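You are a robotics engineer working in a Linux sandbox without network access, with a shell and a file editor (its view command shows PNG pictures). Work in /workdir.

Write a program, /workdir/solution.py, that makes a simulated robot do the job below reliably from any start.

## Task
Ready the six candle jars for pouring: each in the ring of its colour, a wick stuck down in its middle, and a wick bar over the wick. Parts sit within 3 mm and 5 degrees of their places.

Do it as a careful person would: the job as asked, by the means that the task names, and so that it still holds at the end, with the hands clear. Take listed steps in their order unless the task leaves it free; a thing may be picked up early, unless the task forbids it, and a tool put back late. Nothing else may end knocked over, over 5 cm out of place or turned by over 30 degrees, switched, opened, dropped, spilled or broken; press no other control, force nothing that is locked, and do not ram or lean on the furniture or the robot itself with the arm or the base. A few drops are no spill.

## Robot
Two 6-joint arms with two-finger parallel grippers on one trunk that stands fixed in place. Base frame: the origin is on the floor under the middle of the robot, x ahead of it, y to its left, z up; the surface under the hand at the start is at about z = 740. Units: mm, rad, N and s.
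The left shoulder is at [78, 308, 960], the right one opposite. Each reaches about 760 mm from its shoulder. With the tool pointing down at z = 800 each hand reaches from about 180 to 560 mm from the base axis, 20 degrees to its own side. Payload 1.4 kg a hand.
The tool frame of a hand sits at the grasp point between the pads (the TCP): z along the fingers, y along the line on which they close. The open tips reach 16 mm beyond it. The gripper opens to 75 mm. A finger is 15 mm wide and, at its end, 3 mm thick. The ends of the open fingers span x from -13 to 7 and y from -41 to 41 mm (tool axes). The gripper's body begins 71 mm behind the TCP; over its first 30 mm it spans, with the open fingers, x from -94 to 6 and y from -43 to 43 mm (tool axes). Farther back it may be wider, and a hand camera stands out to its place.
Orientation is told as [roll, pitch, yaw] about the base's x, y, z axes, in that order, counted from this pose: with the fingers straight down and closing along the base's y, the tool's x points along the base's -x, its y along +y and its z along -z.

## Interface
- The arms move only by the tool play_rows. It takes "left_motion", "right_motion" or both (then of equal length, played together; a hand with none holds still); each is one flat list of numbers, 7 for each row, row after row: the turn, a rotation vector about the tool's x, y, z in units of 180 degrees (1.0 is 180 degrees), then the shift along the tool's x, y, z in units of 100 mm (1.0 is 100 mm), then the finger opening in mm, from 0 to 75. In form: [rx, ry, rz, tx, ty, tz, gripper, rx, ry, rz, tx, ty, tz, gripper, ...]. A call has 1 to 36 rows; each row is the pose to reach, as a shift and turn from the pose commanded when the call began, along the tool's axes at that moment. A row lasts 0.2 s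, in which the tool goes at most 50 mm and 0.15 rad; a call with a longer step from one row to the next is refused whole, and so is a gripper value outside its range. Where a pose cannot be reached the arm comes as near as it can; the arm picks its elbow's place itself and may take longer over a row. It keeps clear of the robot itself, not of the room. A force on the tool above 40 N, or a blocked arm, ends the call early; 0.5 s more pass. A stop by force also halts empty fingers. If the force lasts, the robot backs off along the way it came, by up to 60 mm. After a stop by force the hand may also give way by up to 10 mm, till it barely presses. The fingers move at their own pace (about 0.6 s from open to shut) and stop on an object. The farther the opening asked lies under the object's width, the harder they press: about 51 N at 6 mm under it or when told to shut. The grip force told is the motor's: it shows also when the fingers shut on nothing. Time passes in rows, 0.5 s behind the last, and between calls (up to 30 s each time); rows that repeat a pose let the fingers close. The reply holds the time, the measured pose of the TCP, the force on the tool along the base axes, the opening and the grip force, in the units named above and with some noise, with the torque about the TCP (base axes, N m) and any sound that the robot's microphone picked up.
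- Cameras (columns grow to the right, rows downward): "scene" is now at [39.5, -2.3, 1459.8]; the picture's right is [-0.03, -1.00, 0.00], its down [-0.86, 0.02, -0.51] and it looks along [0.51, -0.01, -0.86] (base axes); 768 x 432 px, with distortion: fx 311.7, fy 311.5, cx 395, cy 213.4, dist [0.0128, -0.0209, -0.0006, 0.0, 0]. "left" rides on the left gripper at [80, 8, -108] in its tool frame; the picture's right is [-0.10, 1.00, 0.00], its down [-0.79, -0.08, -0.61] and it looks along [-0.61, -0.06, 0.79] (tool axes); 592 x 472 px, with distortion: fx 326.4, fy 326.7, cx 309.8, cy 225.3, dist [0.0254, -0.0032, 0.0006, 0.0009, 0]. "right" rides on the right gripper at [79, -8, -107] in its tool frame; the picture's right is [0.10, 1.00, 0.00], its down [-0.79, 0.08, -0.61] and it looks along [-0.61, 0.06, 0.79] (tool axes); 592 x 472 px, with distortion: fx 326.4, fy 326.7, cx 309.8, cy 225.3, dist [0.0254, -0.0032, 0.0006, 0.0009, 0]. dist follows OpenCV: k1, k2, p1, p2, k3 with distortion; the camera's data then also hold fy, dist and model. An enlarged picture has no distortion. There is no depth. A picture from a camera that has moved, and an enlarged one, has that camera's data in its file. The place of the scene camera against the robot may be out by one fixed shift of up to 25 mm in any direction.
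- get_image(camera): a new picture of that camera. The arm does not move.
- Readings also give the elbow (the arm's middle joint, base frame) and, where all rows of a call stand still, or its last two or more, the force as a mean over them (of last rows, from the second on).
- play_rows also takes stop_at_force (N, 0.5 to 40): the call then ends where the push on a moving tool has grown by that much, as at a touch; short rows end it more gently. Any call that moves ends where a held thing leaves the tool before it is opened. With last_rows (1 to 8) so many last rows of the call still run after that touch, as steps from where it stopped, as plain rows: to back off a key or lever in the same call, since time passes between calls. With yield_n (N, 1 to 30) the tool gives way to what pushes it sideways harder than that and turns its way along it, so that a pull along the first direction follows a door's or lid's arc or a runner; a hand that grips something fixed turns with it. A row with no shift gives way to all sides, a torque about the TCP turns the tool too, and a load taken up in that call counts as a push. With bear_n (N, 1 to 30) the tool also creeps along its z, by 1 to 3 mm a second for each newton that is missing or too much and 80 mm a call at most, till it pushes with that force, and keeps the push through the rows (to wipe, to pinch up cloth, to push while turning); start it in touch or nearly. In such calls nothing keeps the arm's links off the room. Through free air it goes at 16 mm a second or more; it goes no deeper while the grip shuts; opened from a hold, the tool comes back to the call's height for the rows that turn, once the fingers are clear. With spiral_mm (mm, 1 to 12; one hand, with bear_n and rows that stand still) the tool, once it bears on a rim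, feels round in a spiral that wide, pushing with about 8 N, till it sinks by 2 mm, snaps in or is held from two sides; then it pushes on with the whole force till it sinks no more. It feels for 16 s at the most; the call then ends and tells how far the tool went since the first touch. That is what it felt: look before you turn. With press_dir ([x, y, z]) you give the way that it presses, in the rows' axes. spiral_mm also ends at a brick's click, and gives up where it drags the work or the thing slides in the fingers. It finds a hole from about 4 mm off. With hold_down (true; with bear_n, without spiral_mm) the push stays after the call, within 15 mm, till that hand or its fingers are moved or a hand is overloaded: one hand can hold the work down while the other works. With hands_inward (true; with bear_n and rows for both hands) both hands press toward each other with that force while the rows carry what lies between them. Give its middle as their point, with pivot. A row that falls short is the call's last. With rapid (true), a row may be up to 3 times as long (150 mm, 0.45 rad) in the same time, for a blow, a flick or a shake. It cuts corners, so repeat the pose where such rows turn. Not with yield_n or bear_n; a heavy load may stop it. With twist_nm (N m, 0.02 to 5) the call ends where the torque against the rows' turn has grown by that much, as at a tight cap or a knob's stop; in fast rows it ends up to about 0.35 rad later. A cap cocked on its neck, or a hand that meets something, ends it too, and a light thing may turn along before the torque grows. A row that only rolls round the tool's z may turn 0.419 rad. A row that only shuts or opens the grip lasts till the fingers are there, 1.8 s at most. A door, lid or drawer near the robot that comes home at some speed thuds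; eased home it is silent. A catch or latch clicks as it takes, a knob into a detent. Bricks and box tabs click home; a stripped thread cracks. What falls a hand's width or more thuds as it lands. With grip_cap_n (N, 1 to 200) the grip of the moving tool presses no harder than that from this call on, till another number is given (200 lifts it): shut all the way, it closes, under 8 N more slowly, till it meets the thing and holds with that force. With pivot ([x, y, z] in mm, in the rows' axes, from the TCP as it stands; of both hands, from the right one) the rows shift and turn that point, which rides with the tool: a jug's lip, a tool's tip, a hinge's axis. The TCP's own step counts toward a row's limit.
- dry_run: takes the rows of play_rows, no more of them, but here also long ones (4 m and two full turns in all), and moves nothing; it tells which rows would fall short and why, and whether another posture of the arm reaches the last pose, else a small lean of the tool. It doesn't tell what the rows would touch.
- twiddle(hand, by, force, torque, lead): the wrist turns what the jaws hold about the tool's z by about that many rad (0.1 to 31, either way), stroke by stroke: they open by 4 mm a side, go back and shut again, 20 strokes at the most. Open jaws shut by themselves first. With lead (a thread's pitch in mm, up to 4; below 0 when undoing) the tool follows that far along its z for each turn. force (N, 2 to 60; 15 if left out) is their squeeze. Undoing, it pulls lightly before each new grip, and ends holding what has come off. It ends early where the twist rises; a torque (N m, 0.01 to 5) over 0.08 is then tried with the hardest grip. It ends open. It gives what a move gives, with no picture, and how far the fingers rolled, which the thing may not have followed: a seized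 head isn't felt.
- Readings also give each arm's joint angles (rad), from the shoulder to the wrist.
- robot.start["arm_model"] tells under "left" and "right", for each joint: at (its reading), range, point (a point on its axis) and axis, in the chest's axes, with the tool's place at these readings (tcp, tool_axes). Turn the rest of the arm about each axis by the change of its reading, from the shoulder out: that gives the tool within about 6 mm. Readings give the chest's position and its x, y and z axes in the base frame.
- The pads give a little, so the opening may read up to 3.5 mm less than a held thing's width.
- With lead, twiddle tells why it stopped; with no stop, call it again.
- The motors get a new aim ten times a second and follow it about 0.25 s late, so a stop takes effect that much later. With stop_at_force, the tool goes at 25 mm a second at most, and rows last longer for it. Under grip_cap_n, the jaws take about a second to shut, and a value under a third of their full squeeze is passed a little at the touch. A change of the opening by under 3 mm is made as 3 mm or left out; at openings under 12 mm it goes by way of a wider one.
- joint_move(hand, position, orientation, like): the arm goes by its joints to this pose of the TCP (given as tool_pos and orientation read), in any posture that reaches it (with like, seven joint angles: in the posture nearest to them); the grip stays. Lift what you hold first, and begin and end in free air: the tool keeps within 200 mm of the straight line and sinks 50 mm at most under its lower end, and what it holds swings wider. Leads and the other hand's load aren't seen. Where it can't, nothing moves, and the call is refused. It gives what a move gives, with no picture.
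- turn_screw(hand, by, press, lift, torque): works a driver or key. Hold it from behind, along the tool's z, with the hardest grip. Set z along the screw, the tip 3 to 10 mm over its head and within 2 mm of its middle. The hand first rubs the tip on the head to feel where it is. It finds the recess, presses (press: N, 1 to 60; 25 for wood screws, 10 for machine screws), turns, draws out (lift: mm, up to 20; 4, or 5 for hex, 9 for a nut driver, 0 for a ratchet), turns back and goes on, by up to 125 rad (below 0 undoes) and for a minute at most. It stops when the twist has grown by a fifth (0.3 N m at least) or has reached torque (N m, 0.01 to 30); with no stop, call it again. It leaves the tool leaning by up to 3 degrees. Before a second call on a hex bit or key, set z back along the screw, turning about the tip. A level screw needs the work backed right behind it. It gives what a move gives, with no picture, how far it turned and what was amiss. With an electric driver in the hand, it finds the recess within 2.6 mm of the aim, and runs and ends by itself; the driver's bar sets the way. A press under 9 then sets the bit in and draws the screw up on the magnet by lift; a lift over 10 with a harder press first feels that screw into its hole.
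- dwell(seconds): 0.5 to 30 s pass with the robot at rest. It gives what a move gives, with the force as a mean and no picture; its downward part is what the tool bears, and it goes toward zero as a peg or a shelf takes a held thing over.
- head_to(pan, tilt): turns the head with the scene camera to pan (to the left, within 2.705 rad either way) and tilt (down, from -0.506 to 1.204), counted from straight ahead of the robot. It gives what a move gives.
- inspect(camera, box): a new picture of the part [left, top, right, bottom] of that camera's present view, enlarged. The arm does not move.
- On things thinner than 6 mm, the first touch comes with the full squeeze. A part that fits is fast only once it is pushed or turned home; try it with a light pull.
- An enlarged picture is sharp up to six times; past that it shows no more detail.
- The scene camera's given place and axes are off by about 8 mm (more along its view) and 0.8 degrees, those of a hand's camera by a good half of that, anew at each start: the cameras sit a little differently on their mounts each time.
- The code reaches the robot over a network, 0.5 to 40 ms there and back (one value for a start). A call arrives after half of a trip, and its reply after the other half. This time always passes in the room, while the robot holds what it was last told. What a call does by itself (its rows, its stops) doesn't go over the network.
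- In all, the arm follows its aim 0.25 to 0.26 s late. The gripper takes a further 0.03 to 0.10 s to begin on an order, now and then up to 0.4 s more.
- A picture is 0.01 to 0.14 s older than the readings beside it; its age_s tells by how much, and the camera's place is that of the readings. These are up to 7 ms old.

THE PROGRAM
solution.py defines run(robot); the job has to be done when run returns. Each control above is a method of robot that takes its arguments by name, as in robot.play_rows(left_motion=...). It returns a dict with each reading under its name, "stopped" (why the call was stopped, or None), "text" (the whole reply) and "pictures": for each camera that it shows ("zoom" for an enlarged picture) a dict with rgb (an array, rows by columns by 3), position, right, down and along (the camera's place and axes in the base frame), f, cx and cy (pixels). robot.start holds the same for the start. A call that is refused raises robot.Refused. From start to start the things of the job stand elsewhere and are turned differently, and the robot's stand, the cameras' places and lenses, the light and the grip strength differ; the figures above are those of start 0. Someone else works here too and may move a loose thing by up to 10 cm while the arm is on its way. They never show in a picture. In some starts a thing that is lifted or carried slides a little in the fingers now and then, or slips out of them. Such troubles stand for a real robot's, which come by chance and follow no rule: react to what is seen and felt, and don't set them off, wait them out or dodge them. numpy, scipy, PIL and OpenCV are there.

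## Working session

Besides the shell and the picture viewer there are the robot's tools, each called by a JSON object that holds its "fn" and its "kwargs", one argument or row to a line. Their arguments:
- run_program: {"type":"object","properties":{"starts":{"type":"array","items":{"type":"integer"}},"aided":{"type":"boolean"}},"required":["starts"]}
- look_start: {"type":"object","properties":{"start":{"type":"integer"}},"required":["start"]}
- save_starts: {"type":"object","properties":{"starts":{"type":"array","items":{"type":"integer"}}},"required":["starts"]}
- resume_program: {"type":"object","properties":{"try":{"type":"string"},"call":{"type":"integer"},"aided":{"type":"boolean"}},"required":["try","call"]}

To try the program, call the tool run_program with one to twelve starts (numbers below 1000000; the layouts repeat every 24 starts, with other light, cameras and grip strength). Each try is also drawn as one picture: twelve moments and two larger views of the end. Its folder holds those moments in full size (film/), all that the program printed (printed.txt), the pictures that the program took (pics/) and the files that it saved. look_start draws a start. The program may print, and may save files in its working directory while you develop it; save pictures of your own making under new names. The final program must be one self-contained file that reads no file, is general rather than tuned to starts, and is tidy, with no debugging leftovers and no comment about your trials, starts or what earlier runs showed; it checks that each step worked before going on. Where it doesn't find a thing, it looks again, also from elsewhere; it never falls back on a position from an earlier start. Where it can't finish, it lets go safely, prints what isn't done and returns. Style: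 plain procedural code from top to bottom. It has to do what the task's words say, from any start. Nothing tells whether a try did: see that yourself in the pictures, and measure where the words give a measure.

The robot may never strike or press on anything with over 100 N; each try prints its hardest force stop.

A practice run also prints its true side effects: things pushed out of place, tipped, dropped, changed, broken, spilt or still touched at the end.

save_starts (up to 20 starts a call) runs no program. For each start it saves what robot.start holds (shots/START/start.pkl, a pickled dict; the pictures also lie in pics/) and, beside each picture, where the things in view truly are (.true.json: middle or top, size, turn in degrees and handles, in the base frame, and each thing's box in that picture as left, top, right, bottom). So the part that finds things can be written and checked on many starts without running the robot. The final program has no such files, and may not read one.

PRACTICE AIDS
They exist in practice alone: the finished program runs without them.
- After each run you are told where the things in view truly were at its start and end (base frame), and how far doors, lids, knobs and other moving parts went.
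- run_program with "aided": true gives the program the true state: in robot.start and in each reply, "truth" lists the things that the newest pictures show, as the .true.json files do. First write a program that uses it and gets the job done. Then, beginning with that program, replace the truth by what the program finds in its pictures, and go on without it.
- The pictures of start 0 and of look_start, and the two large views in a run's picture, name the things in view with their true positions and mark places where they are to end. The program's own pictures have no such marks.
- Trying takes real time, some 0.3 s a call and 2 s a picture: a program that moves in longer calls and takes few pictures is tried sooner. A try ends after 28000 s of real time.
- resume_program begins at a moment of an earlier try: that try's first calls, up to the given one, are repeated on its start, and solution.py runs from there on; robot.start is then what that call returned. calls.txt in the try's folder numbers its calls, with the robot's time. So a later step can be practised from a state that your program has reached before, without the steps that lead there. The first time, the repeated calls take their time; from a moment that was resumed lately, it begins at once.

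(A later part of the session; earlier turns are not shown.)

```bash
cd /workdir && cat src/e_scene.py
```

```text
# ---------------------------------------------------------------- finding things on the table

KINDS = ("jar", "wick", "bar")
HEIGHT = {"jar": JAR_HEIGHT, "wick": WICK_HEIGHT, "bar": BAR_HEIGHT}
SEAT_HEIGHT = {"jar": -POCKET_DEPTH, "wick": JAR_FLOOR - POCKET_DEPTH, "bar": JAR_HEIGHT - POCKET_DEPTH - BOSS_HEIGHT}
LEAST_SUPPORT = {"jar": 0.5, "wick": 0.55, "bar": 0.6}
LEAST_APART = {"jar": 50.0, "wick": 15.0, "bar": 15.0}
SEAT_LEEWAY = {"jar": ((2, 2, 2), (0.5, 0.5, 0)), "wick": ((2, 2, 0), (0, 0, 0)), "bar": ((2, 2, 1), (1, 1, 5))}
STRAY_LEEWAY = {"jar": ((4, 4, 3), (4, 4, 0)), "wick": ((7, 7, 0), (0, 0, 0)), "bar": ((6, 6, 3), (4, 4, 15))}
SHIFT_ALLOWED, TURN_ALLOWED = 3.0, 5 * DEG
SEATED_SUPPORT = 0.45
PERCH = 5 * DEG
MOST_LOOKS = 3
MOST_MISSES = 3
TALL = 1100.0


def seat(scene, kind, ring):
    """The pose in which a part is to end; a bar lies along the board's long side."""
    return scene.board @ pose(RINGS[ring] + SEAT_HEIGHT[kind] * EZ, rz(np.pi / 2))


def make_thing(kind, T, ring=None, merit=0.0):
    """A part: the ring that it is at, whether it sits well there (None: in doubt), and the rings that it suits."""
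    return SimpleNamespace(kind=kind, pose=T, ring=ring, good=None, rings=range(len(RINGS)), looks=0, merit=merit)


def middle(thing):
    return apply(thing.pose, [0, 0, HEIGHT[thing.kind] / 2])


def floors(scene):
    """What parts can rest on, besides the table."""
    return [column(scene.board, BOARD_TOP, BOARD_HALF)] + [column(T, CARD_TOP, CARD_HALF) for T in scene.cards]


def grounded(scene, places):
    """These places, set down on what lies under them."""
    tops = np.where(plan_distances(floors(scene), places) == 0, np.array(floors(scene))[:, -1:], TABLE)
    return np.c_[places[:, :2], tops.max(0)]


def scene_view(scene, picture):
    view = make_view(picture)
    view.camera = view.given @ scene.camera_error
    log_view(view, ("scene", pack(picture), view.camera))  # DEV
    return view


def zoom_on(scene, points):
    """An enlarged view from the scene camera that takes in these points."""
    full = np.array(scene.overview.masked.shape[::-1])
    pixels = project(scene.overview, points)
    size = full * np.clip(np.max(np.ptp(pixels, axis=0) / full), 1 / 6, 0.9)
    low = np.clip((pixels.min(0) + pixels.max(0) - size) / 2, 0, full - size - 1)
    box = [int(v) for v in (*low, *(low + size))]
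    return scene_view(scene, scene.robot.inspect(camera="scene", box=box)["pictures"]["zoom"])


def tint(scene, colours):
    """Colours without their brightness and the camera's cast: red against green, and yellow against blue."""
    r, g, b = np.moveaxis(np.log(colours + 4) - np.log(scene.grey), -1, 0)
    return np.stack([(r - g) / 1.4, (r + g - 2 * b) / 2.4], -1)


def colours_at(view, points):
    return sample(view.rgb, project(view, points))


def tint_at(scene, view, points):
    return np.median(tint(scene, colours_at(view, points)), axis=0)


def find_board(scene):
    """Finds the board, which fixes the world, and the scene camera's true place against it."""
    for pan in (0.0, 0.25, -0.25):
        scene.robot.head_to(pan=pan, tilt=0.98)
        scene.camera_error = pose()
        view = scene.overview = scene_view(scene, scene.robot.get_image(camera="scene")["pictures"]["scene"])
        places, turns = grid((350, -400), (700, 400), 4.0, BOARD_TOP), [rz(yaw * DEG) for yaw in (-6, 0, 6)]
        rough = best_matches(view, "board", places, turns, 1)[0]
        rough = fit(view, "board", rough, leeway((4, 4, 10), (0, 0, 4 * DEG))).pose
        scene.board = shifted(rough, (BOARD_TOP - rough[2, 3]) * EZ)
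        close = zoom_on(scene, apply(rough, block(BOARD_HALF + 10, 0, 0)))
        seen = fit(close, "board", rough, swivel(close, rough, 5.0, 0.7 * DEG))
        if seen.support > 0.7:
            scene.camera_error = inv(close.given) @ scene.board @ inv(seen.pose) @ close.given
            view.camera, close.camera = view.given @ scene.camera_error, close.given @ scene.camera_error
            table = apply(scene.board, grid((-280, -400), (200, 400), 10.0, TABLE - BOARD_TOP))
            scene.grey = np.median(colours_at(view, table), axis=0)
            band = circle((RING_OUTER + POCKET_RADIUS) / 2, 0, 24)
            scene.ring_tints = np.array([tint_at(scene, close, apply(scene.board, band + ring)) for ring in RINGS])
            return
    raise Trouble("the board was not found")


def find_poster(scene):
    """The poster, as an obstacle: the foot of the large light patch behind the board."""
    low = scene.board[:2, 3] + [BOARD_HALF[0] + 20, -450]
    places = grid(low, low + [280, 900], 2.0, TABLE)
    light = colours_at(scene.overview, places.reshape(-1, len(np.unique(places[:, 0])), 3)).min(2)
    mask = cv2.morphologyEx(np.uint8(light > np.percentile(light, [25, 95]).mean()), cv2.MORPH_CLOSE, np.ones((3, 3)))
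    cv2.drawContours(mask, cv2.findContours(mask, cv2.RETR_EXTERNAL, cv2.CHAIN_APPROX_SIMPLE)[0], -1, 1, -1)
    mask = cv2.morphologyEx(mask, cv2.MORPH_OPEN, cv2.getStructuringElement(cv2.MORPH_ELLIPSE, (15, 15)))
    patches = cv2.findContours(mask, cv2.RETR_EXTERNAL, cv2.CHAIN_APPROX_SIMPLE)[0]
    if not patches:
        return []
    corners = low + 2.0 * cv2.convexHull(max(patches, key=cv2.contourArea))[:, 0] - scene.overview.camera[:2, 3]
    sides = np.roll(corners, 1, axis=0) - corners
    front = sides[np.argmax(np.abs(sides[:, 1]) * (corners[:, 0] < corners[:, 0].min() + 60))]
    axes = pose(scene.overview.camera[:3, 3], rz(wrap(heading(front) - np.pi / 2, np.pi)))
    x, y = (corners @ axes[:2, :2]).T
    y *= x.min() / x
    return [column(axes @ pose([x.min() + 100, (y.min() + y.max()) / 2, 0]), TALL, (100, np.ptp(y) / 2 + 10))]


def find_card(scene, views):
    """The card on which the wicks stand: where it last was, else anywhere."""
    guesses = scene.cards
    for afresh in (False, True):
        if afresh:
            places = grid((200, -650), (700, 650), 5.0, CARD_TOP)
            shade = tint(scene, colours_at(scene.overview, places))
            places = places[(shade[:, 1] - shade[:, 0] > 0.06) & (plan_distances(floors(scene)[:1], places)[0] > 50)]
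            guesses = best_matches(scene.overview, "card", places, [rz(yaw * DEG) for yaw in range(0, 180, 4)], 2)
        for seen in (fit(view, "card", T, leeway((3, 3, 0), (0, 0, 2 * DEG))) for T in guesses for view in views):
            if seen.support * seen.count > 110:
                return [seen.pose]
    return []


def best_matches(view, kind, places, turns, count):
    """The poses, apart from each other, at which a view looks most like this shape."""
    if len(places) == 0:
        return []
    scores = scan(view, kind, turns, places)
    best, found = scores.max(0), []
    for _ in range(count):
        k = best.argmax()
        found.append(pose(places[k], turns[scores[:, k].argmax()]))
        best[np.linalg.norm(places - places[k], axis=1) < 20] = -1
    return found


def candidates(scene, view, kind):
    """Where upright things of this kind may stand."""
    places = grounded(scene, grid((150, -760), (820, 760), 3.0, 0.0))
    mark = {"jar": [JAR_BORE, 0, JAR_HEIGHT], "wick": [0, 0, 10], "bar": [0, 0, BAR_HEIGHT]}[kind]
    busy = cv2.GaussianBlur(np.hypot(view.edges[..., 0], view.edges[..., 1]), (0, 0), 3)
    busy *= 1 - covering(view, scene.things)
    places = places[np.concatenate([sample(busy, project(view, part + mark)) for part in np.array_split(places, 8)]) > 0.22]
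    if scene.poster:
        places = places[plan_distances(scene.poster, places)[0] > 0]
    return best_matches(view, kind, places, [rz(yaw * DEG) for yaw in range(0, 180, 10 if kind == "bar" else 180)], 10)


def covering(view, things):
    return cover(view, [apply(thing.pose, piece) for thing in things for piece in PIECES[thing.kind]], 2)


def in_front(view, things, T):
    """Mask of those things that are nearer to the camera than T, seen from above."""
    def distance(place):
        return np.linalg.norm((place - view.camera)[:2, 3])
    return covering(view, [thing for thing in things if distance(thing.pose) < distance(T) - 15])


def stands_out(view, T, hidden):
    """Whether a wick at T shows as a line that differs alike from what is on either side of it."""
    points, tangents = straight_edge(10 * EZ, WICK_HEIGHT * EZ)
    points = apply(T, points)
    across = 2.4 * WICK_RADIUS * unit(np.cross(T[:3, 2], T[:3, 3] - view.camera[:3, 3]))
    left, centre, right = (colours_at(view, points + side * across) for side in (-1, 0, 1))
    shown = sample(hidden, project(view, points)) == 0
    return shown.any() and np.mean(((centre - left) * (centre - right)).sum(1)[shown] > view.noise ** 2) > 0.5


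def by_tip(view, T, hidden):
    """A wick at T, moved along the line of sight to where the stroke that it draws in the picture ends."""
    rises = np.arange(-12, 7, 0.2)
    points = apply(T, np.outer(WICK_HEIGHT + rises, EZ))
    if sample(1 - (hidden | view.masked), project(view, points)).min() < 1:
        return T
    sight = apply(T, WICK_HEIGHT * EZ) - view.camera[:3, 3]
    across = 2 * WICK_RADIUS * unit(np.cross(EZ, sight))
    left, centre, right = (colours_at(view, points + side * across) for side in (-1, 0, 1))
    own = np.median(centre[rises < -7], axis=0)
    likeness = np.linalg.norm(centre - (left + right) / 2, axis=1) - np.linalg.norm(centre - own, axis=1)
    slope = min(2.0, np.hypot(sight[0], sight[1]) / abs(sight[2]))
    return shifted(T, rises[np.cumsum(likeness).argmax()] * slope * unit(sight * [1, 1, 0]))


def misses_at(scene, T):
    """How often a hand has found nothing at this place."""
    return sum(np.linalg.norm((T - other)[:3, 3]) < 8 for other in scene.misses)


def recognise(scene, view, kind, T, leniency=0.0, z_leeway=0.0):
    """The loose thing of this kind that the view shows near T, or None."""
    hidden = in_front(view, scene.things, T)
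    seen = fit(view, kind, T, leeway((3, 3, z_leeway), (0, 0, 4 * DEG * (kind == "bar"))), hidden)
    thing = make_thing(kind, seen.pose, merit=seen.support ** 2 * np.sqrt(seen.count))
    thing.support = seen.support  # DEV
    if seen.count < 20 or seen.support < LEAST_SUPPORT[kind] - leniency:
        return None
    if kind == "jar":
        shade = tint_at(scene, view, apply(seen.pose, circle((JAR_RADIUS + JAR_BORE) / 2, JAR_HEIGHT, 32)))
        hues = unit(scene.ring_tints)
        thing.rings = np.flatnonzero(hues @ hues[np.argmax(hues @ shade)] > 0.9)
        return thing if np.linalg.norm(shade) > 0.06 else None
    if kind == "bar":
        shade = tint_at(scene, view, apply(seen.pose, [[x, 0, BAR_HEIGHT] for x in (-30, -20, 20, 30)]))
        return thing if shade[1] - shade[0] > 0.04 and shade[0] > -0.1 else None
    return thing if stands_out(view, seen.pose, hidden | view.masked) else None


def jar_wall(view, T):
    """Mask of what a jar hides of its inside."""
    mouth = cover(view, [apply(T, circle(JAR_BORE - 2, JAR_HEIGHT, 24))], 0)
    return cover(view, [apply(T, PIECES["jar"][0])], 0) & (1 - mouth)


def pocket_edge(view, T):
    """Mask of where the board hides the foot of a seated jar."""
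    mouth = cover(view, [apply(T, circle(POCKET_RADIUS, POCKET_DEPTH, 24))], 0)
    return cover(view, [apply(T, circle(POCKET_RADIUS, 0, 24))], 2) & (1 - mouth)


def of_kind(scene, kind):
    return [thing for thing in scene.things if thing.kind == kind]


def seated(scene, kind, ring):
    return next((thing for thing in of_kind(scene, kind) if thing.ring == ring), None)


def stack(scene, ring):
    """The parts that are at a ring, from the lowest up."""
    return list(filter(None, (seated(scene, kind, ring) for kind in KINDS)))


def perched_bar(view, level, hidden, otherwise):
    """The pose of a bar that has one end of its boss on the jar's rim, if that fits the view better than a level one."""
    fits = [fit(view, "bar", level @ pose(abs(end) * BOSS_HEIGHT / 2 * EZ, ry(end * PERCH)),
                leeway((2, 2, 0.2), (0, 0, 3 * DEG)), hidden) for end in (0, -1, 1)]
    best = max(fits, key=lambda seen: seen.support)
    note("perch", view, *[seen.support for seen in fits])  # DEV
    return best.pose if best.support > fits[0].support + 0.025 else otherwise


def see_seated(scene, view, kind, ring, T, leeways=SEAT_LEEWAY):
    """The pose, near T, in which a view shows a part at its ring, or None."""
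    shape, bar = kind, seated(scene, "bar", ring)
    hidden = in_front(view, scene.things, T)
    if kind == "jar":
        hidden |= covering(view, [bar] if bar else []) | pocket_edge(view, T)
    elif kind == "wick" and bar:
        shape = "wick end"
    elif kind == "wick":
        hidden |= jar_wall(view, shifted(T, -JAR_FLOOR * EZ))
    shift, turn = leeways[kind]
    seen = fit(view, shape, T, leeway(shift, np.array(turn) * DEG), hidden)
    note("seat", view, shape, T, seen.pose, seen.support, seen.count, ring)  # DEV
    if seen.support < (SEATED_SUPPORT if leeways is SEAT_LEEWAY else LEAST_SUPPORT[kind]):
        return None
    if kind == "wick":
        return by_tip(view, seen.pose, hidden)
    if kind == "bar" and leeways is SEAT_LEEWAY:
        return perched_bar(view, shifted(upright(seen.pose), (T - seen.pose)[2, 3] * EZ), hidden, seen.pose)
    return seen.pose


def see_goal(scene, view, kind, ring):
    """The seat for a part as this view shows it, which takes out the camera's error; None if it is not seen."""
    T = seat(scene, kind, ring)
    if kind == "jar":
        hidden = covering(view, [thing for thing in scene.things if thing.ring is not None])
        seen = fit(view, "board", scene.board, swivel(view, scene.board, 0.8, 0.2 * DEG), hidden)
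        note("board", view, "board", scene.board, seen.pose, seen.support, seen.count)  # DEV
        return pose((seen.pose @ inv(scene.board) @ T)[:3, 3], T[:3, :3]) if seen.support > 0.6 else T
    jar = seat(scene, "jar", ring)
    seen = see_seated(scene, view, "jar", ring, shifted(jar, 2 * goal_shift(scene, kind, ring)))
    if seen is None:
        return None
    return shifted(T, apply(seen, JAR_HEIGHT * EZ) - apply(jar, JAR_HEIGHT * EZ) - goal_shift(scene, kind, ring))


def goal_shift(scene, kind, ring):
    """Wick and bar go halfway between the middle of the ring and that of the jar, which has a little play in it."""
    if kind == "jar":
        return np.zeros(3)
    return (seated(scene, "jar", ring).pose - seat(scene, "jar", ring))[:3, 3] * [0.5, 0.5, 0]


def measure(scene, view, kind, ring, leeways=SEAT_LEEWAY):
    """A seated part's pose by this view and its misfit, as a share of what the job allows; None if it is not seen."""
    goal = see_goal(scene, view, kind, ring)
    seen = None if goal is None else see_seated(scene, view, kind, ring, goal, leeways)
    if seen is None:
        return None
    shift = (seen - goal)[:3, 3]
    turn = wrap(heading(seen[:3, 0]) - heading(goal[:3, 0]), np.pi) if kind == "bar" else 0.0
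    note("measure", view, kind, ring, None, shift + goal_shift(scene, kind, ring), turn / DEG, lean(seen) / DEG)  # DEV
    return SimpleNamespace(
        pose=pose(seat(scene, kind, ring)[:3, 3] + goal_shift(scene, kind, ring) + shift, seen[:3, :3]),
        misfit=max(np.linalg.norm(shift * [1, 1, 0.6]) / SHIFT_ALLOWED, np.hypot(lean(seen), turn) / TURN_ALLOWED))


def review_seats(scene, view):
    """Puts in doubt those seated parts that the view does not show well in their places."""
    for ring in range(len(RINGS)):
        for thing in stack(scene, ring):
            seen = measure(scene, view, thing.kind, ring)
            if thing.good and thing.looks < MOST_LOOKS and (seen is None or seen.misfit > 0.8):
                thing.good = None


def in_view(view, kind, T):
    pixels = project(view, apply(T, np.vstack(PIECES[kind])))
    return bool(np.all(pixels > 3) and np.all(pixels < np.array(view.masked.shape[::-1]) - 3))


def is_short(scene, kind):
    """Whether parts of this kind are missing; finds that have failed a hand before do not count."""
    sure = [thing for thing in of_kind(scene, kind) if thing.ring is not None or not misses_at(scene, thing.pose)]
    return len(sure) < len(RINGS)


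def is_wanted(scene, thing):
    """Whether a find is of a kind that is short, and is neither known already nor known to be false."""
    gaps = [np.linalg.norm(middle(thing) - middle(other)) for other in of_kind(scene, thing.kind)]
    return (is_short(scene, thing.kind) and min(gaps, default=np.inf) > LEAST_APART[thing.kind]
            and misses_at(scene, thing.pose) < MOST_MISSES)


def finds(scene, view_poses, kind):
    """The upright things of a kind that these views show near these poses."""
    return [recognise(scene, view, kind, T) for view, poses in view_poses for T in poses if in_view(view, kind, T)]


def ranked(scene, found):
    return sorted(filter(None, found), key=lambda thing: -thing.merit / (1 + misses_at(scene, thing.pose)))


def add_loose(scene, found):
    for thing in ranked(scene, found):
        if is_wanted(scene, thing):
            scene.things.append(thing)


def add_confirmed(scene, found):
    """Adds those finds that a much enlarged view bears out."""
    for rough in ranked(scene, found):
        if is_wanted(scene, rough):
            view = zoom_on(scene, apply(rough.pose, np.vstack(PIECES[rough.kind])))
            thing = recognise(scene, view, rough.kind, rough.pose, 0.1)
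            note("confirm", view, rough.kind, rough.pose, thing and thing.pose, thing and thing.support, rough.support)  # DEV
            add_loose(scene, [thing])


def add_fallen_in(scene, view, kind):
    """Adds the wicks or bars that have come down in or on a seated jar."""
    for ring in range(len(RINGS)):
        if is_short(scene, kind) and kind != "jar" and len(stack(scene, ring)) == KINDS.index(kind):
            seen = measure(scene, view, kind, ring, STRAY_LEEWAY)
            if seen and not misses_at(scene, seen.pose):
                scene.things.append(make_thing(kind, seen.pose, ring))


def zoom_on_table(scene, x, y, half):
    return zoom_on(scene, block(half, TABLE, TABLE + JAR_HEIGHT) + [x, scene.board[1, 3] + y, 0])


def survey(scene):
    """Looks the table over with the scene camera: first where things last were, then everywhere."""
    earlier = [thing for thing in scene.things if thing.ring is None and not misses_at(scene, thing.pose)]
    scene.things = [thing for thing in scene.things if thing.ring is not None]
    close = zoom_on(scene, apply(scene.board, block(BOARD_HALF, 0, 85)))
    review_seats(scene, close)
    views = [zoom_on_table(scene, 510, y, (300, 290)) for y in (250, -230)]
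    scene.cards = find_card(scene, views)
    for kind in KINDS:
        places = [thing.pose for thing in earlier if thing.kind == kind]
        add_loose(scene, finds(scene, [(view, places) for view in views], kind))
        add_fallen_in(scene, close, kind)
        if is_short(scene, kind):
            add_confirmed(scene, finds(scene, [(view, candidates(scene, view, kind)) for view in views], kind))
```

```bash
cd /workdir && cat src/f_plan.py src/h_job.py; cat dev.py devtools.py devrun.py build.py
```

```text
# ---------------------------------------------------------------- planning
# A hold tells how a hand has a part: how far the fingers are tilted, and for a bar how far off its
# middle they are. A stance is a pose of the tool for picking up or setting down with such a hold.

TILTS = np.array([5, 15, 25, 33, 40, 46, 51, 56, 62]) * DEG
GRIP_HEIGHT = {"jar": 42.0, "wick": 70.0, "bar": 19.5}
THICKNESS = {"jar": 2 * JAR_FLANK[1], "wick": 2 * WICK_RADIUS, "bar": 2 * BAR_HALF[1]}
PICK_OPENING = {"jar": OPEN, "wick": 28.0, "bar": 38.0}
RELEASE_OPENING = {"jar": 68.0, "wick": 16.0, "bar": 27.0}
PICK_LIFT = {"jar": 48.0, "wick": 42.0, "bar": 42.0}
PLACE_LIFT = {"jar": 45.0, "wick": 64.0, "bar": 44.0}
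DETOUR = {"jar": 15.0, "wick": 60.0, "bar": 15.0}
FLAT_VIEW = {"jar": 0.0, "wick": 8.0, "bar": 45.0}  # what it costs when the camera sees a seat almost edge-on
SEAT_ROOM = {"jar": 36.0, "wick": 28.0, "bar": 42.0}
AWKWARD = 25.0  # the cost of a pick above which a bar is first brought round or nearer
FINGERTIP = np.array([1.5, 0, 16.0])
SAFE_GAP = 14.0
SWELLING = np.array([0, 0, 0, 0, 0, 8.0, 0, 18.0])  # added to low obstacles that the hand travels over


def is_done(scene, kind, ring):
    return any(thing.ring == ring and thing.good for thing in of_kind(scene, kind))


def own_body(arm):
    """The arm's foot and its half of the robot's stand."""
    T = base_error(arm.hand, arm.calibration)
    return [column(T @ pose(shoulder(arm.hand)), 1020.0, thickness=60.0),
            column(T @ pose([0, 210 * SIDE[arm.hand], 0]), 860.0, (158, 210))]


def room(scene):
    """The fixed obstacles. Beyond the things of the job there may be walls, so that counts as blocked."""
    y = [thing.pose[1, 3] for thing in scene.things]
    left, right = max(y + [330]) + 120, min(y + [-330]) - 120
    far = max([thing.pose[0, 3] for thing in scene.things] + [760]) + 65
    walls = [column(pose([500, side, 0]), TALL, (500, 100)) for side in (left + 100, right - 100)]
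    walls.append(column(pose([far + 100, 0, 0]), TALL, (100, 1000)))
    return floors(scene) + scene.poster + walls + [c for arm in scene.arms for c in own_body(arm)]


def obstacles(scene, *without):
    things = [thing for thing in scene.things if not any(thing is other for other in without)]
    return np.array(room(scene) + [c for thing in things for c in columns_of(thing.kind, thing.pose)])


def strain(q):
    """How awkward a posture is: a nearly straight arm and a bent wrist make the tool unsteady."""
    bend = elbow_bend(q) / DEG
    return max(0.0, 42 - bend) ** 2 / 50 + max(0.0, 30 - bend) ** 2 / 25 + (q[4] / 0.6) ** 2 + (q[5] / 1.3) ** 2


def stance_cost(arm, tool, lift, widths, columns):
    """The cost of coming straight down to this pose with the fingers at these widths; infinite if that won't do."""
    q, above = joints_for(arm, tool), joints_for(arm, shifted(tool, lift * EZ))
    if not (within_limits(q, 0.1) and within_limits(above, 0.1)):
        return np.inf
    body = apply(tool, hand_skin(arm.hand, widths[0])[1])
    body_gap = min(clearance(columns, body), body[:, 2].min() - TABLE)
    if body_gap < 5:
        return np.inf
    finger_gap = min(clearance(columns, apply(tool, hand_skin(arm.hand, width)[0]), 10.0) for width in widths)
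    if finger_gap < 2.5:
        return np.inf
    return (strain(q) + strain(above)) / 2 + (20 - body_gap) ** 2 / 16 + (10 - finger_gap) ** 2 / 10


def ways_round(arm, kind, T, purpose):
    """The ways in which the hand can stand at a part: offset along it, yaw, roll, and what that costs."""
    outward = heading(T[:3, 3] - shoulder(arm.hand))
    if kind != "bar":
        ways = [(0, outward + swing * DEG, 0, 0) for swing in (0, 15, -15, 30, -30, 50, -50, 70, -70, 90, -90)]
        return ways + [(7, outward, 0, 10)] * (kind == "jar")
    along = outward + wrap(heading(T[:3, 0]) - outward, np.pi)
    ends = (along, along - np.copysign(np.pi, along - outward))
    if purpose == "turn":
        return [(0, yaw + askew * DEG, 0, 0) for askew in (55, -55, 40, -40, 25, -25) for yaw in ends]
    if purpose == "pick":
        return [(offset, yaw, 0, (offset / 12) ** 2) for offset in (4, 12, 20) for yaw in ends]
    return [(offset, yaw, np.copysign(roll, wrap(outward - yaw)) * DEG, (roll / 3.5) ** 2)
            for offset in (4, 12, 20) for yaw in ends for roll in (0, 4, 7, 10, 12, 14)]


def tried_before(scene, tool):
    """What it costs that the tool has had setbacks in this pose."""
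    return 6 * sum(np.all(np.abs(tool - other)[:3] < [0.2, 0.2, 0.2, 12]) for other in scene.setbacks)


def stances(scene, arm, kind, T, purpose, columns):
    """For each hold, the best stance in which this arm can pick, place or turn a part at T."""
    lift = (PLACE_LIFT if purpose == "place" else PICK_LIFT)[kind]
    opening = {"pick": PICK_OPENING[kind], "place": RELEASE_OPENING[kind], "turn": OPEN}[purpose]
    best = {}
    for offset, yaw, roll, extra in ways_round(arm, kind, T, purpose):
        for tilt in TILTS:
            part = pose(T[:3, 3], rz(yaw) @ rx(roll))
            tool = part @ pose([-offset, 0, GRIP_HEIGHT[kind]], tool_axes(0, tilt))
            hold, least = (arm.hand, tilt, offset), extra + (tilt / 0.5) ** 2 + tried_before(scene, tool)
            if purpose == "place" and tilt > 42 * DEG:
                least += FLAT_VIEW[kind]
            bound = best[hold].cost if hold in best else np.inf
            if least + strain(joints_for(arm, tool)) < bound:
                cost = least + stance_cost(arm, tool, lift, (opening, THICKNESS[kind]), columns)
                if cost < bound:
                    best[hold] = SimpleNamespace(arm=arm, hold=hold, part=part, tool=tool, lift=lift, opening=opening,
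                                                 pull=None, cost=cost)
    return best


def all_stances(scene, kind, T, purpose, without):
    """The stances of both arms, as if one thing were not there. A wick that goes through the bar is no obstacle."""
    threaded = [wick for wick in of_kind(scene, "wick") if kind == "bar" and np.linalg.norm((wick.pose - T)[:2, 3]) < 10]
    columns = obstacles(scene, without, *threaded)
    return {hold: stance for arm in scene.arms for hold, stance in stances(scene, arm, kind, T, purpose, columns).items()}


def ways_to_take(scene, thing):
    """The stances for picking a thing up; a bar comes off its wick the way that it went on."""
    on_wick = thing.kind == "bar" and thing.ring is not None
    return all_stances(scene, thing.kind, thing.pose, "place" if on_wick else "pick", thing)


def cheapest(options):
    return min(filter(None, options), key=lambda option: option.cost, default=None)


def least_cost(stances):
    return min((stance.cost for stance in stances.values()), default=np.inf)


def carry(thing, picks, places, ring=None, extra=0.0):
    """The best way to take a thing from one of these stances to another with the same hold."""
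    return cheapest(SimpleNamespace(thing=thing, pick=picks[hold], place=places[hold], ring=ring,
                                    cost=picks[hold].cost + places[hold].cost + extra) for hold in picks if hold in places)


def free_spots(scene, thing):
    """Places on the bare table, with room around them, those first that both arms reach well."""
    places = grid((270, -330), (520, 331), 20.0, TABLE)
    gaps = plan_distances(obstacles(scene, thing), places).min(0)
    order = np.argsort(np.linalg.norm(places[:, :2] - [350, 0], axis=1) - 3 * np.minimum(gaps, 80))
    spots = []
    for place in places[order][gaps[order] > 45]:
        if all(np.linalg.norm(place - other) > 80 for other in spots):
            spots.append(place)
    return [pose(place, rz(yaw * DEG)) for place in spots[:8] for yaw in ((0, 40, -40) if thing.kind == "bar" else (0,))]


def ways_to_leave(scene, thing):
    """For each free spot, the stances for setting a thing down there."""
    return [all_stances(scene, thing.kind, spot, "pick", thing) for spot in free_spots(scene, thing)]


def carry_by_stages(scene, thing, picks, places):
    """The first half of a carry that sets the thing down on the way, to take it anew."""
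    options = []
    for there in ways_to_leave(scene, thing):
        onward = carry(thing, there, places)
        options.append(onward and carry(thing, picks, there, extra=onward.cost + DETOUR[thing.kind]))
    return cheapest(options)


def drag_stances(scene, thing):
    """The stances for setting a fingertip on a bar, the camera turned aside, and pulling it along by stance.pull."""
    columns, found = obstacles(scene, thing), []
    for arm, end, tilt, side in product(scene.arms, (-15, 15), np.array([40, 52, 60, 66]) * DEG, (-1, 1)):
        spot = apply(thing.pose, [end, 0, BAR_HEIGHT + 2])
        R = tool_axes(heading(spot - shoulder(arm.hand)), tilt) @ rz(side * np.pi / 2)
        tool = pose(spot - R @ FINGERTIP, R)
        for swerve in (0, 35, -35):
            pull = rz(swerve * DEG) @ unit((shoulder(arm.hand) - spot) * [1, 1, 0]) * 70
            cost = sum(stance_cost(arm, shifted(tool, k * pull), PICK_LIFT["bar"], [0], columns) for k in (0, 1)) / 2
            if cost < np.inf and min(clearance(columns, apply(shifted(thing.pose, k * pull), part_skin("bar")))
                                     for k in (0.5, 1)) > 5:
                found.append(SimpleNamespace(arm=arm, part=shifted(thing.pose, pull), tool=tool, pull=pull, opening=0.0,
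                                             lift=PICK_LIFT["bar"], cost=cost + 10 + tried_before(scene, tool)))
    return sorted(found, key=lambda stance: stance.cost)[:6]


def make_handy(scene, thing):
    """The best move that makes a bar easy to take: fingers that close askew turn it, a fingertip drags it nearer."""
    options = []
    for stance in [*all_stances(scene, "bar", thing.pose, "turn", thing).values(), *drag_stances(scene, thing)]:
        then = least_cost(all_stances(scene, "bar", stance.part, "pick", thing))
        options.append(SimpleNamespace(thing=thing, pick=stance, place=None, ring=None, cost=stance.cost + min(then, 200)))
    return cheapest(options)


def in_the_way(scene, kind, ring):
    """The uppermost thing that is on or near a seat, other than the parts that belong under it."""
    centre, below = seat(scene, kind, ring)[None, :3, 3], KINDS[:KINDS.index(kind)]
    things = [thing for thing in scene.things if not (thing.ring == ring and thing.kind in below)
              and plan_distances(columns_of(thing.kind, thing.pose), centre).min() < SEAT_ROOM[kind]]
    return max(things, key=lambda thing: KINDS.index(thing.kind), default=None)


def clear_away(scene, thing):
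    picks = ways_to_take(scene, thing)
    return cheapest(carry(thing, picks, there) for there in ways_to_leave(scene, thing))


def move_to(scene, kind, ring, things, picks):
    """The best move toward seating one of these things, which can be picked from these stances, at a ring."""
    there = in_the_way(scene, kind, ring)
    if there and (there.kind != kind or ring not in there.rings):
        return clear_away(scene, there)
    places = all_stances(scene, kind, seat(scene, kind, ring), "place", there)
    suited = [(thing, stances) for thing, stances in zip(things, picks)
              if thing is there or (not there and thing.ring is None and ring in thing.rings)]
    move = cheapest(carry(thing, stances, places, ring) for thing, stances in suited)
    if places and (move is None or (move.cost > least_cost(places) + DETOUR[kind] + 8 and not there)):
        easiest = sorted((pair for pair in suited if pair[1]), key=lambda pair: least_cost(pair[1]))[:2]
        move = cheapest([move] + [carry_by_stages(scene, thing, stances, places) for thing, stances in easiest])
    return move


def open_rings(scene, kind):
    """The rings at which a part of this kind comes next."""
    return [ring for ring in range(len(RINGS)) if not is_done(scene, kind, ring)
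            and all(is_done(scene, other, ring) for other in KINDS[:KINDS.index(kind)])]


def next_move(scene, kind):
    """The best move toward seating one more part of this kind, the far row first; None if there is none."""
    rings = open_rings(scene, kind)
    things = [thing for thing in of_kind(scene, kind) if rings and not thing.good]
    picks = [ways_to_take(scene, thing) for thing in things]
    move = next(filter(None, (move_to(scene, kind, ring, things, picks) for ring in rings)), None)
    if kind == "bar" and (move is None or move.pick.cost > AWKWARD and move.thing.ring is None):
        handier = cheapest(make_handy(scene, thing) for thing, stances in zip(things, picks)
                           if thing.ring is None and least_cost(stances) > AWKWARD)
        if handier and (move is None or handier.cost < move.pick.cost):
            return handier
    return move


def raised(q, angle):
    """The posture with the shoulder raised, and the wrist keeping the tool's tilt as far as it can."""
    return np.clip(q + [0, -angle, 0, angle, 0, 0], Q_MIN, Q_MAX - 0.02)


def route(arm, goal, columns, load):
    """A joint path to goal, no higher than it must be to keep the hand and its load clear."""
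    points, options = np.vstack([*hand_skin(arm.hand, arm.grip), load]), []
    swollen = columns + np.outer(columns[:, -1] < 1000, SWELLING)

    def least_gap(a, b, columns):
        placed = (apply(tool_pose(arm, q), points) for q in np.linspace(a, b, int(np.abs(b - a).max() / 0.02) + 2))
        return min(min(clearance(columns, at, SAFE_GAP), at[:, 2].min() - TABLE) for at in placed)

    for height in np.arange(0, 330, 25):
        up, over = (raised(q, max(0.0, TABLE + 75 + height - tool_pose(arm, q)[2, 3]) / 400) for q in (arm.q, goal))
        short = SAFE_GAP - least_gap(up, over, swollen)
        for end, top in ((arm.q, up), (goal, over)):
            short += max(0.0, least_gap(end, end, columns) - least_gap(end, top, columns) - 2)
        options.append((short, height, [up, over, goal]))
        if short <= 0:
            break
    return min(options, key=lambda option: option[:2])[2]


# ---------------------------------------------------------------- the job

MOST_ROUNDS = 70
MOST_SEARCHES = 3


def set_up(scene):
    """Gets the arms out of the way, finds the board, and calibrates both arms against it."""
    for arm in scene.arms:
        synchronise(arm)
        follow(arm, [[parked(arm)]])
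    find_board(scene)
    scene.poster = find_poster(scene)
    for arm in scene.arms:
        calibrate_arm(arm, scene.board)


def report(trouble):
    print("Setback: %s." % trouble)
    note("SETBACK", None, str(trouble))  # DEV


def back_off(scene, move):
    """After a setback: sets down what the hand still holds, or else just clears away."""
    arm, thing = move.pick.arm, move.thing
    try:
        if arm.hold is not None and holds(arm, thing.kind):
            rise(arm, max(5.0, BOARD_TOP + WICK_HEIGHT + 8 - held_pose(arm)[2, 3]))
            spot = cheapest(there.get(move.pick.hold) for there in ways_to_leave(scene, thing))
            set_down(scene, thing, spot or move.pick)
            return
    except Trouble as trouble:
        report(trouble)
    let_go(arm, arm.width + 14, 45.0)


def make_move(scene, move):
    note("MOVE", None, move.thing.kind, move.thing.pose, move.ring, move.pick.arm.hand, move.cost, move.pick.tool, move.place and move.place.tool)  # DEV
    thing, stance = move.thing, move.pick
    threaded = thing.kind == "bar" and thing.ring is not None and thing.ring == move.ring
    try:
        if move.place is None:
            scene.setbacks.append(stance.tool)
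            (pinch if stance.pull is None else drag)(scene, thing, stance)
            return
        take(scene, thing, stance)
        if not threaded:
            rise(stance.arm, stance.lift)
            check_grip(stance.arm, thing.kind)
        stance = move.place
        if move.ring is None:
            set_down(scene, thing, stance)
        else:
            place(scene, thing, stance, move.ring, threaded)
    except Trouble as trouble:
        report(trouble)
        scene.setbacks.append(stance.tool)
        back_off(scene, move)


def look_at_seat(scene, thing):
    """Checks a seated part that is in doubt with a hand's camera, each time from another side."""
    top = stack(scene, thing.ring)[-1]
    stance = cheapest(all_stances(scene, top.kind, top.pose, "place", top).values())
    note("DOUBT", None, thing.kind, thing.ring)  # DEV
    if stance is None:
        thing.good = False
        return
    scene.setbacks.append(stance.tool)
    check_seat(scene, hover_over(scene, stance), thing)


def hand_views(scene, arm):
    """Views of the table from a hand."""
    for yaw, reach in ((35, 250), (35, 430), (0, 430), (0, 250), (-40, 250), (-40, 430)):
        R = rz(SIDE[arm.hand] * yaw * DEG)
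        tool = pose(shoulder(arm.hand) + R @ [reach, 0, -50], R @ tool_axes(0, 5 * DEG))
        if stance_cost(arm, tool, 0, [arm.grip], obstacles(scene)) < np.inf:
            travel(scene, arm, joints_for(arm, tool))
            yield look(arm)


def search_for(scene, kind):
    """Looks for missing parts from elsewhere: in other parts of the scene camera's view, then with the hands."""
    scene.tries[kind] += 1
    scene.misses += [thing.pose for thing in of_kind(scene, kind)
                     if thing.ring is None and not misses_at(scene, thing.pose) and not ways_to_take(scene, thing)]
    for x, y in product((300, 720), (520, 0, -520)):
        if is_short(scene, kind):
            view = zoom_on_table(scene, x, y, (220, 280))
            note("SEARCH", view, kind)  # DEV
            add_confirmed(scene, finds(scene, [(view, candidates(scene, view, kind))], kind))
    for arm in scene.arms:
        for view in hand_views(scene, arm) if is_short(scene, kind) else ():
            note("SEARCH", view, kind)  # DEV
            add_loose(scene, finds(scene, [(view, candidates(scene, view, kind))], kind))
            if not is_short(scene, kind):
                break
        park(scene, arm)


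def choose_move(scene):
    """Jars come first, then wicks, then bars."""
    for kind in KINDS:
        move = next_move(scene, kind)
        if move is None and open_rings(scene, kind) and scene.tries[kind] < MOST_SEARCHES:
            search_for(scene, kind)
            move = next_move(scene, kind)
        if move:
            return move
    return None


def one_round(scene):
    """Looks the table over and does the next thing; tells whether there was anything to do."""
    for arm in scene.arms:
        park(scene, arm)
    survey(scene)
    note("SURVEY", None, [sum(t.ring is None for t in of_kind(scene, k)) for k in KINDS], "%.0f s" % time.process_time())  # DEV
    LOG.append(("things", pickle.dumps([scene.things, scene.board, scene.cards, scene.poster, [a.calibration for a in scene.arms]])))  # DEV
    doubtful = [thing for ring in range(len(RINGS)) for thing in stack(scene, ring) if thing.good is None]
    if doubtful:
        look_at_seat(scene, doubtful[0])
        return True
    move = choose_move(scene)
    if move:
        make_move(scene, move)
    return move is not None


def run(robot):
    scene = SimpleNamespace(robot=robot, arms=[make_arm(robot, hand) for hand in SIDE], things=[], cards=[],
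                            setbacks=[], misses=[], tries=Counter())
    SCENES.append(scene)  # DEV
    try:
        set_up(scene)
    except Trouble as trouble:
        print("Nothing is done: %s." % trouble)
        return
    for _ in range(MOST_ROUNDS):
        try:
            if not one_round(scene):
                break
        except Trouble as trouble:
            report(trouble)
    for kind in KINDS:
        for ring in range(len(RINGS)):
            if not is_done(scene, kind, ring):
                print("Not done: the %s of ring %d." % (kind, ring + 1))
import glob,json,pickle,time,sys,os
def source(): return ''.join(open(f).read() for f in sorted(glob.glob('/workdir/src/[a-z]_*.py')))
exec(compile(source(),'sol','exec'))
np.set_printoptions(precision=2,suppress=True,linewidth=190)
def loadpic(path):
    p=json.load(open(path+'.json')); p['rgb']=cv2.imread(path+'.png')[:,:,::-1].copy(); return p
def draw(view,items,scale=2,crop=None,raw=None):
    im=(view.rgb if raw is None else raw).clip(0,255).astype(np.uint8)[:,:,::-1].copy()
    im[view.masked>0]=im[view.masked>0]//2+np.uint8([60,0,0])
    im=cv2.resize(im,None,fx=scale,fy=scale,interpolation=cv2.INTER_CUBIC); allp=[]
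    for it in items:
        kind,T=it[:2]; hid=view.masked if len(it)<3 or it[2] is None else view.masked|it[2]
        l,t=visible_outline(view,kind,T,hid)
        if not len(l): continue
        px,n=image_outline(view,apply(T,l),t@T[:3,:3].T); o=edge_offsets(view,px,n,1.5); allp.append(px)
        for p,k in zip((px+.5)*scale-.5,o): cv2.circle(im,tuple(int(v*16) for v in p),20,(0,255,0) if abs(k)<1 else (0,0,255),-1,cv2.LINE_AA,4)
    if crop and allp:
        a=np.vstack(allp); lo=np.maximum(0,(a.min(0)-crop)*scale).astype(int); hi=((a.max(0)+crop)*scale).astype(int); im=im[lo[1]:hi[1],lo[0]:hi[0]]
    return im
def sheet(ims,out,cols,w,h=None):
    h=h or int(w*.8); cells=[]
    for im in ims:
        lab=None
        if isinstance(im,tuple): im,lab=im
        s=min(w/im.shape[1],h/im.shape[0]); m=cv2.resize(im,None,fx=s,fy=s,interpolation=cv2.INTER_AREA)[:h,:w]
        c=np.zeros((h,w,3),np.uint8); c[:m.shape[0],:m.shape[1]]=m
        if lab: cv2.putText(c,lab,(3,14),0,.5,(0,0,0),3); cv2.putText(c,lab,(3,14),0,.5,(0,255,255),1)
        cells.append(c)
    while len(cells)%cols: cells.append(np.zeros((h,w,3),np.uint8))
    cv2.imwrite(out,np.vstack([np.hstack(cells[i:i+cols]) for i in range(0,len(cells),cols)]))
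LOG=[]
def truth(start):
    T={}
    for k in (start%24,start%24+24):
        for f in glob.glob(f'/workdir/shots/{k}/pics/*.true.json'):
            for t in json.load(open(f))['things']: T[(t['name'],tuple(t['centre']))]=t
    return list(T.values())

exec(open('/workdir/devtools.py').read())
NOTES_FILE='/dev/null'
def load(run):
    return pickle.load(open(glob.glob(f'/workdir/runs/{run}*/log.pkl' if not os.path.exists(f'/workdir/runs/{run}') else f'/workdir/runs/{run}/log.pkl')[0],'rb'))
def unpack(p):
    return dict(p,rgb=cv2.imdecode(p['rgb'],1))
def views_of(L): return [e for e in L if e[0] in ('look','scene')]
def get_view(e):
    if e[0]=='scene':
        p=unpack(e[1]); v=make_view(p); v.camera=e[2]
    else:
        p=unpack(e[2]); v=make_view(p); v.camera,v.tool=e[4],e[5]; v.masked=cover(v,[apply(v.tool,x) for x in hand_pieces(e[1],e[6])[:3]])
    v.raw=p['rgb']; return v
def pictures(L,ids,crop=None,scale=2,marks=True):
    V=views_of(L); ims=[]
    for i in ids:
        v=get_view(V[i]); items=[(e[3][0],e[3][2]) for e in L if e[0]=='note' and e[2]==i and len(e[3])>2 and np.shape(e[3][2])==(4,4) and isinstance(e[3][0],str)]
        if not marks: v.masked[:]=0; items=[]
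        im=draw(v,items,scale,crop,raw=v.raw); ims.append((im[::-1,::-1] if V[i][0]=='look' else im,str(i)))
    return ims
def show(run,ids,cols=3,w=520,h=None,crop=None,out='v/a.png',**k):
    sheet(pictures(load(run),ids,crop,**k),out,cols,w,h)

def things_at(L,t):
    now=0; best=None
    for e in L:
        if e[0]=='play': now=e[2]
        if e[0]=='things' and now<=t+0.5: best=e
    return pickle.loads(best[1])
def scene_at(L,t):
    th,board,cards,poster,cals=things_at(L,t)
    arms=[SimpleNamespace(hand=h,calibration=c,slack=0.0,q=None,grip=75.0,hold=None) for h,c in zip(SIDE,cals)]
    for a in arms: a.q=parked(a)
    return SimpleNamespace(things=th,board=board,cards=cards,poster=poster,arms=arms,setbacks=[],misses=[],tries=Counter())
def list_things(L,t,kind=None):
    for x in things_at(L,t)[0]:
        if kind in (None,x.kind): print(x.kind,brief(x.pose),x.ring,x.good,'m%.1f s%.2f'%(x.merit,getattr(x,'support',0)))
def truth_track(L,name,near,r=150):
    now=0; last=None
    for e in L:
        if e[0]=='play': now=e[2]
        if e[0]=='look' and e[7]:
            for t in e[7]:
                if name in t['name'] and t.get('tilt',0)>3: print(now,t['centre'],t['tilt'])
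def brief(x):
    if isinstance(x, np.ndarray) and x.shape == (4, 4): return '%s/%.1f/%.1f' % (x[:3, 3].round(1), heading(x[:3, 0]) / DEG, lean(x) / DEG)
    if isinstance(x, (float, np.floating)): return '%.2f' % x
    return str(x)
VIEWS = []
def pack(picture):
    p = dict(picture); p['rgb'] = cv2.imencode('.jpg', np.asarray(p['rgb']), [cv2.IMWRITE_JPEG_QUALITY, 96, cv2.IMWRITE_JPEG_SAMPLING_FACTOR, cv2.IMWRITE_JPEG_SAMPLING_FACTOR_444])[1]
    return p
def log_view(view, entry):
    view.number = len(VIEWS); VIEWS.append(0); LOG.append(entry)
NOTES_FILE = 'notes.txt'
def note(what, view, *values):
    number = getattr(view, 'number', None)
    LOG.append(('note', what, number, values))
    now = next((e[2] for e in reversed(LOG) if e[0] == 'play'), 0)
    print('%6.1f' % now, what, '#%d' % number if number is not None else '', *map(brief, values), file=open(NOTES_FILE, 'a'))
def save_log():
    pickle.dump(LOG, open('log.pkl', 'wb'))
SCENES = []
plain_run = run
def final_truth(robot, scene):
    found = {}
    for ring in RINGS[[0, 2, 3, 5]]:
        pixels = project(scene.overview, apply(scene.board, block((40, 40), 0, 85) + ring))
        box = [int(v) for v in (*pixels.min(0), *pixels.max(0))]
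        for t in robot.inspect(camera="scene", box=box).get("truth") or []:
            found[t["name"], tuple(t["centre"])] = t
    return list(found.values())
def run(robot):
    cv2.setNumThreads(1)
    try:
        plain_run(robot)
    except Exception:
        import traceback; print(traceback.format_exc()[-700:])
    try:
        LOG.append(("start truth", robot.start.get("truth")))
        if robot.start.get("truth"):
            LOG.append(("end truth", final_truth(robot, SCENES[0])))
    finally:
        save_log()
import sys,glob,re
src=''.join(open(f).read() for f in sorted(glob.glob('/workdir/src/[a-z]_*.py')))
extra=sys.argv[1] if len(sys.argv)>1 else None
if extra=='final':
    src=''.join(l for l in src.splitlines(True) if not l.rstrip().endswith('# DEV')).rstrip()+'\n'
else:
    src+='\nLOG=[]\nimport pickle,time\nnp.set_printoptions(precision=2,suppress=True,linewidth=190)\n'+open('/workdir/devtools.py').read()+open('/workdir/'+(extra or 'devrun.py')).read()
open('/workdir/solution.py','w').write(src); compile(src,'solution.py','exec'); print(len(src.splitlines()),'lines')
```

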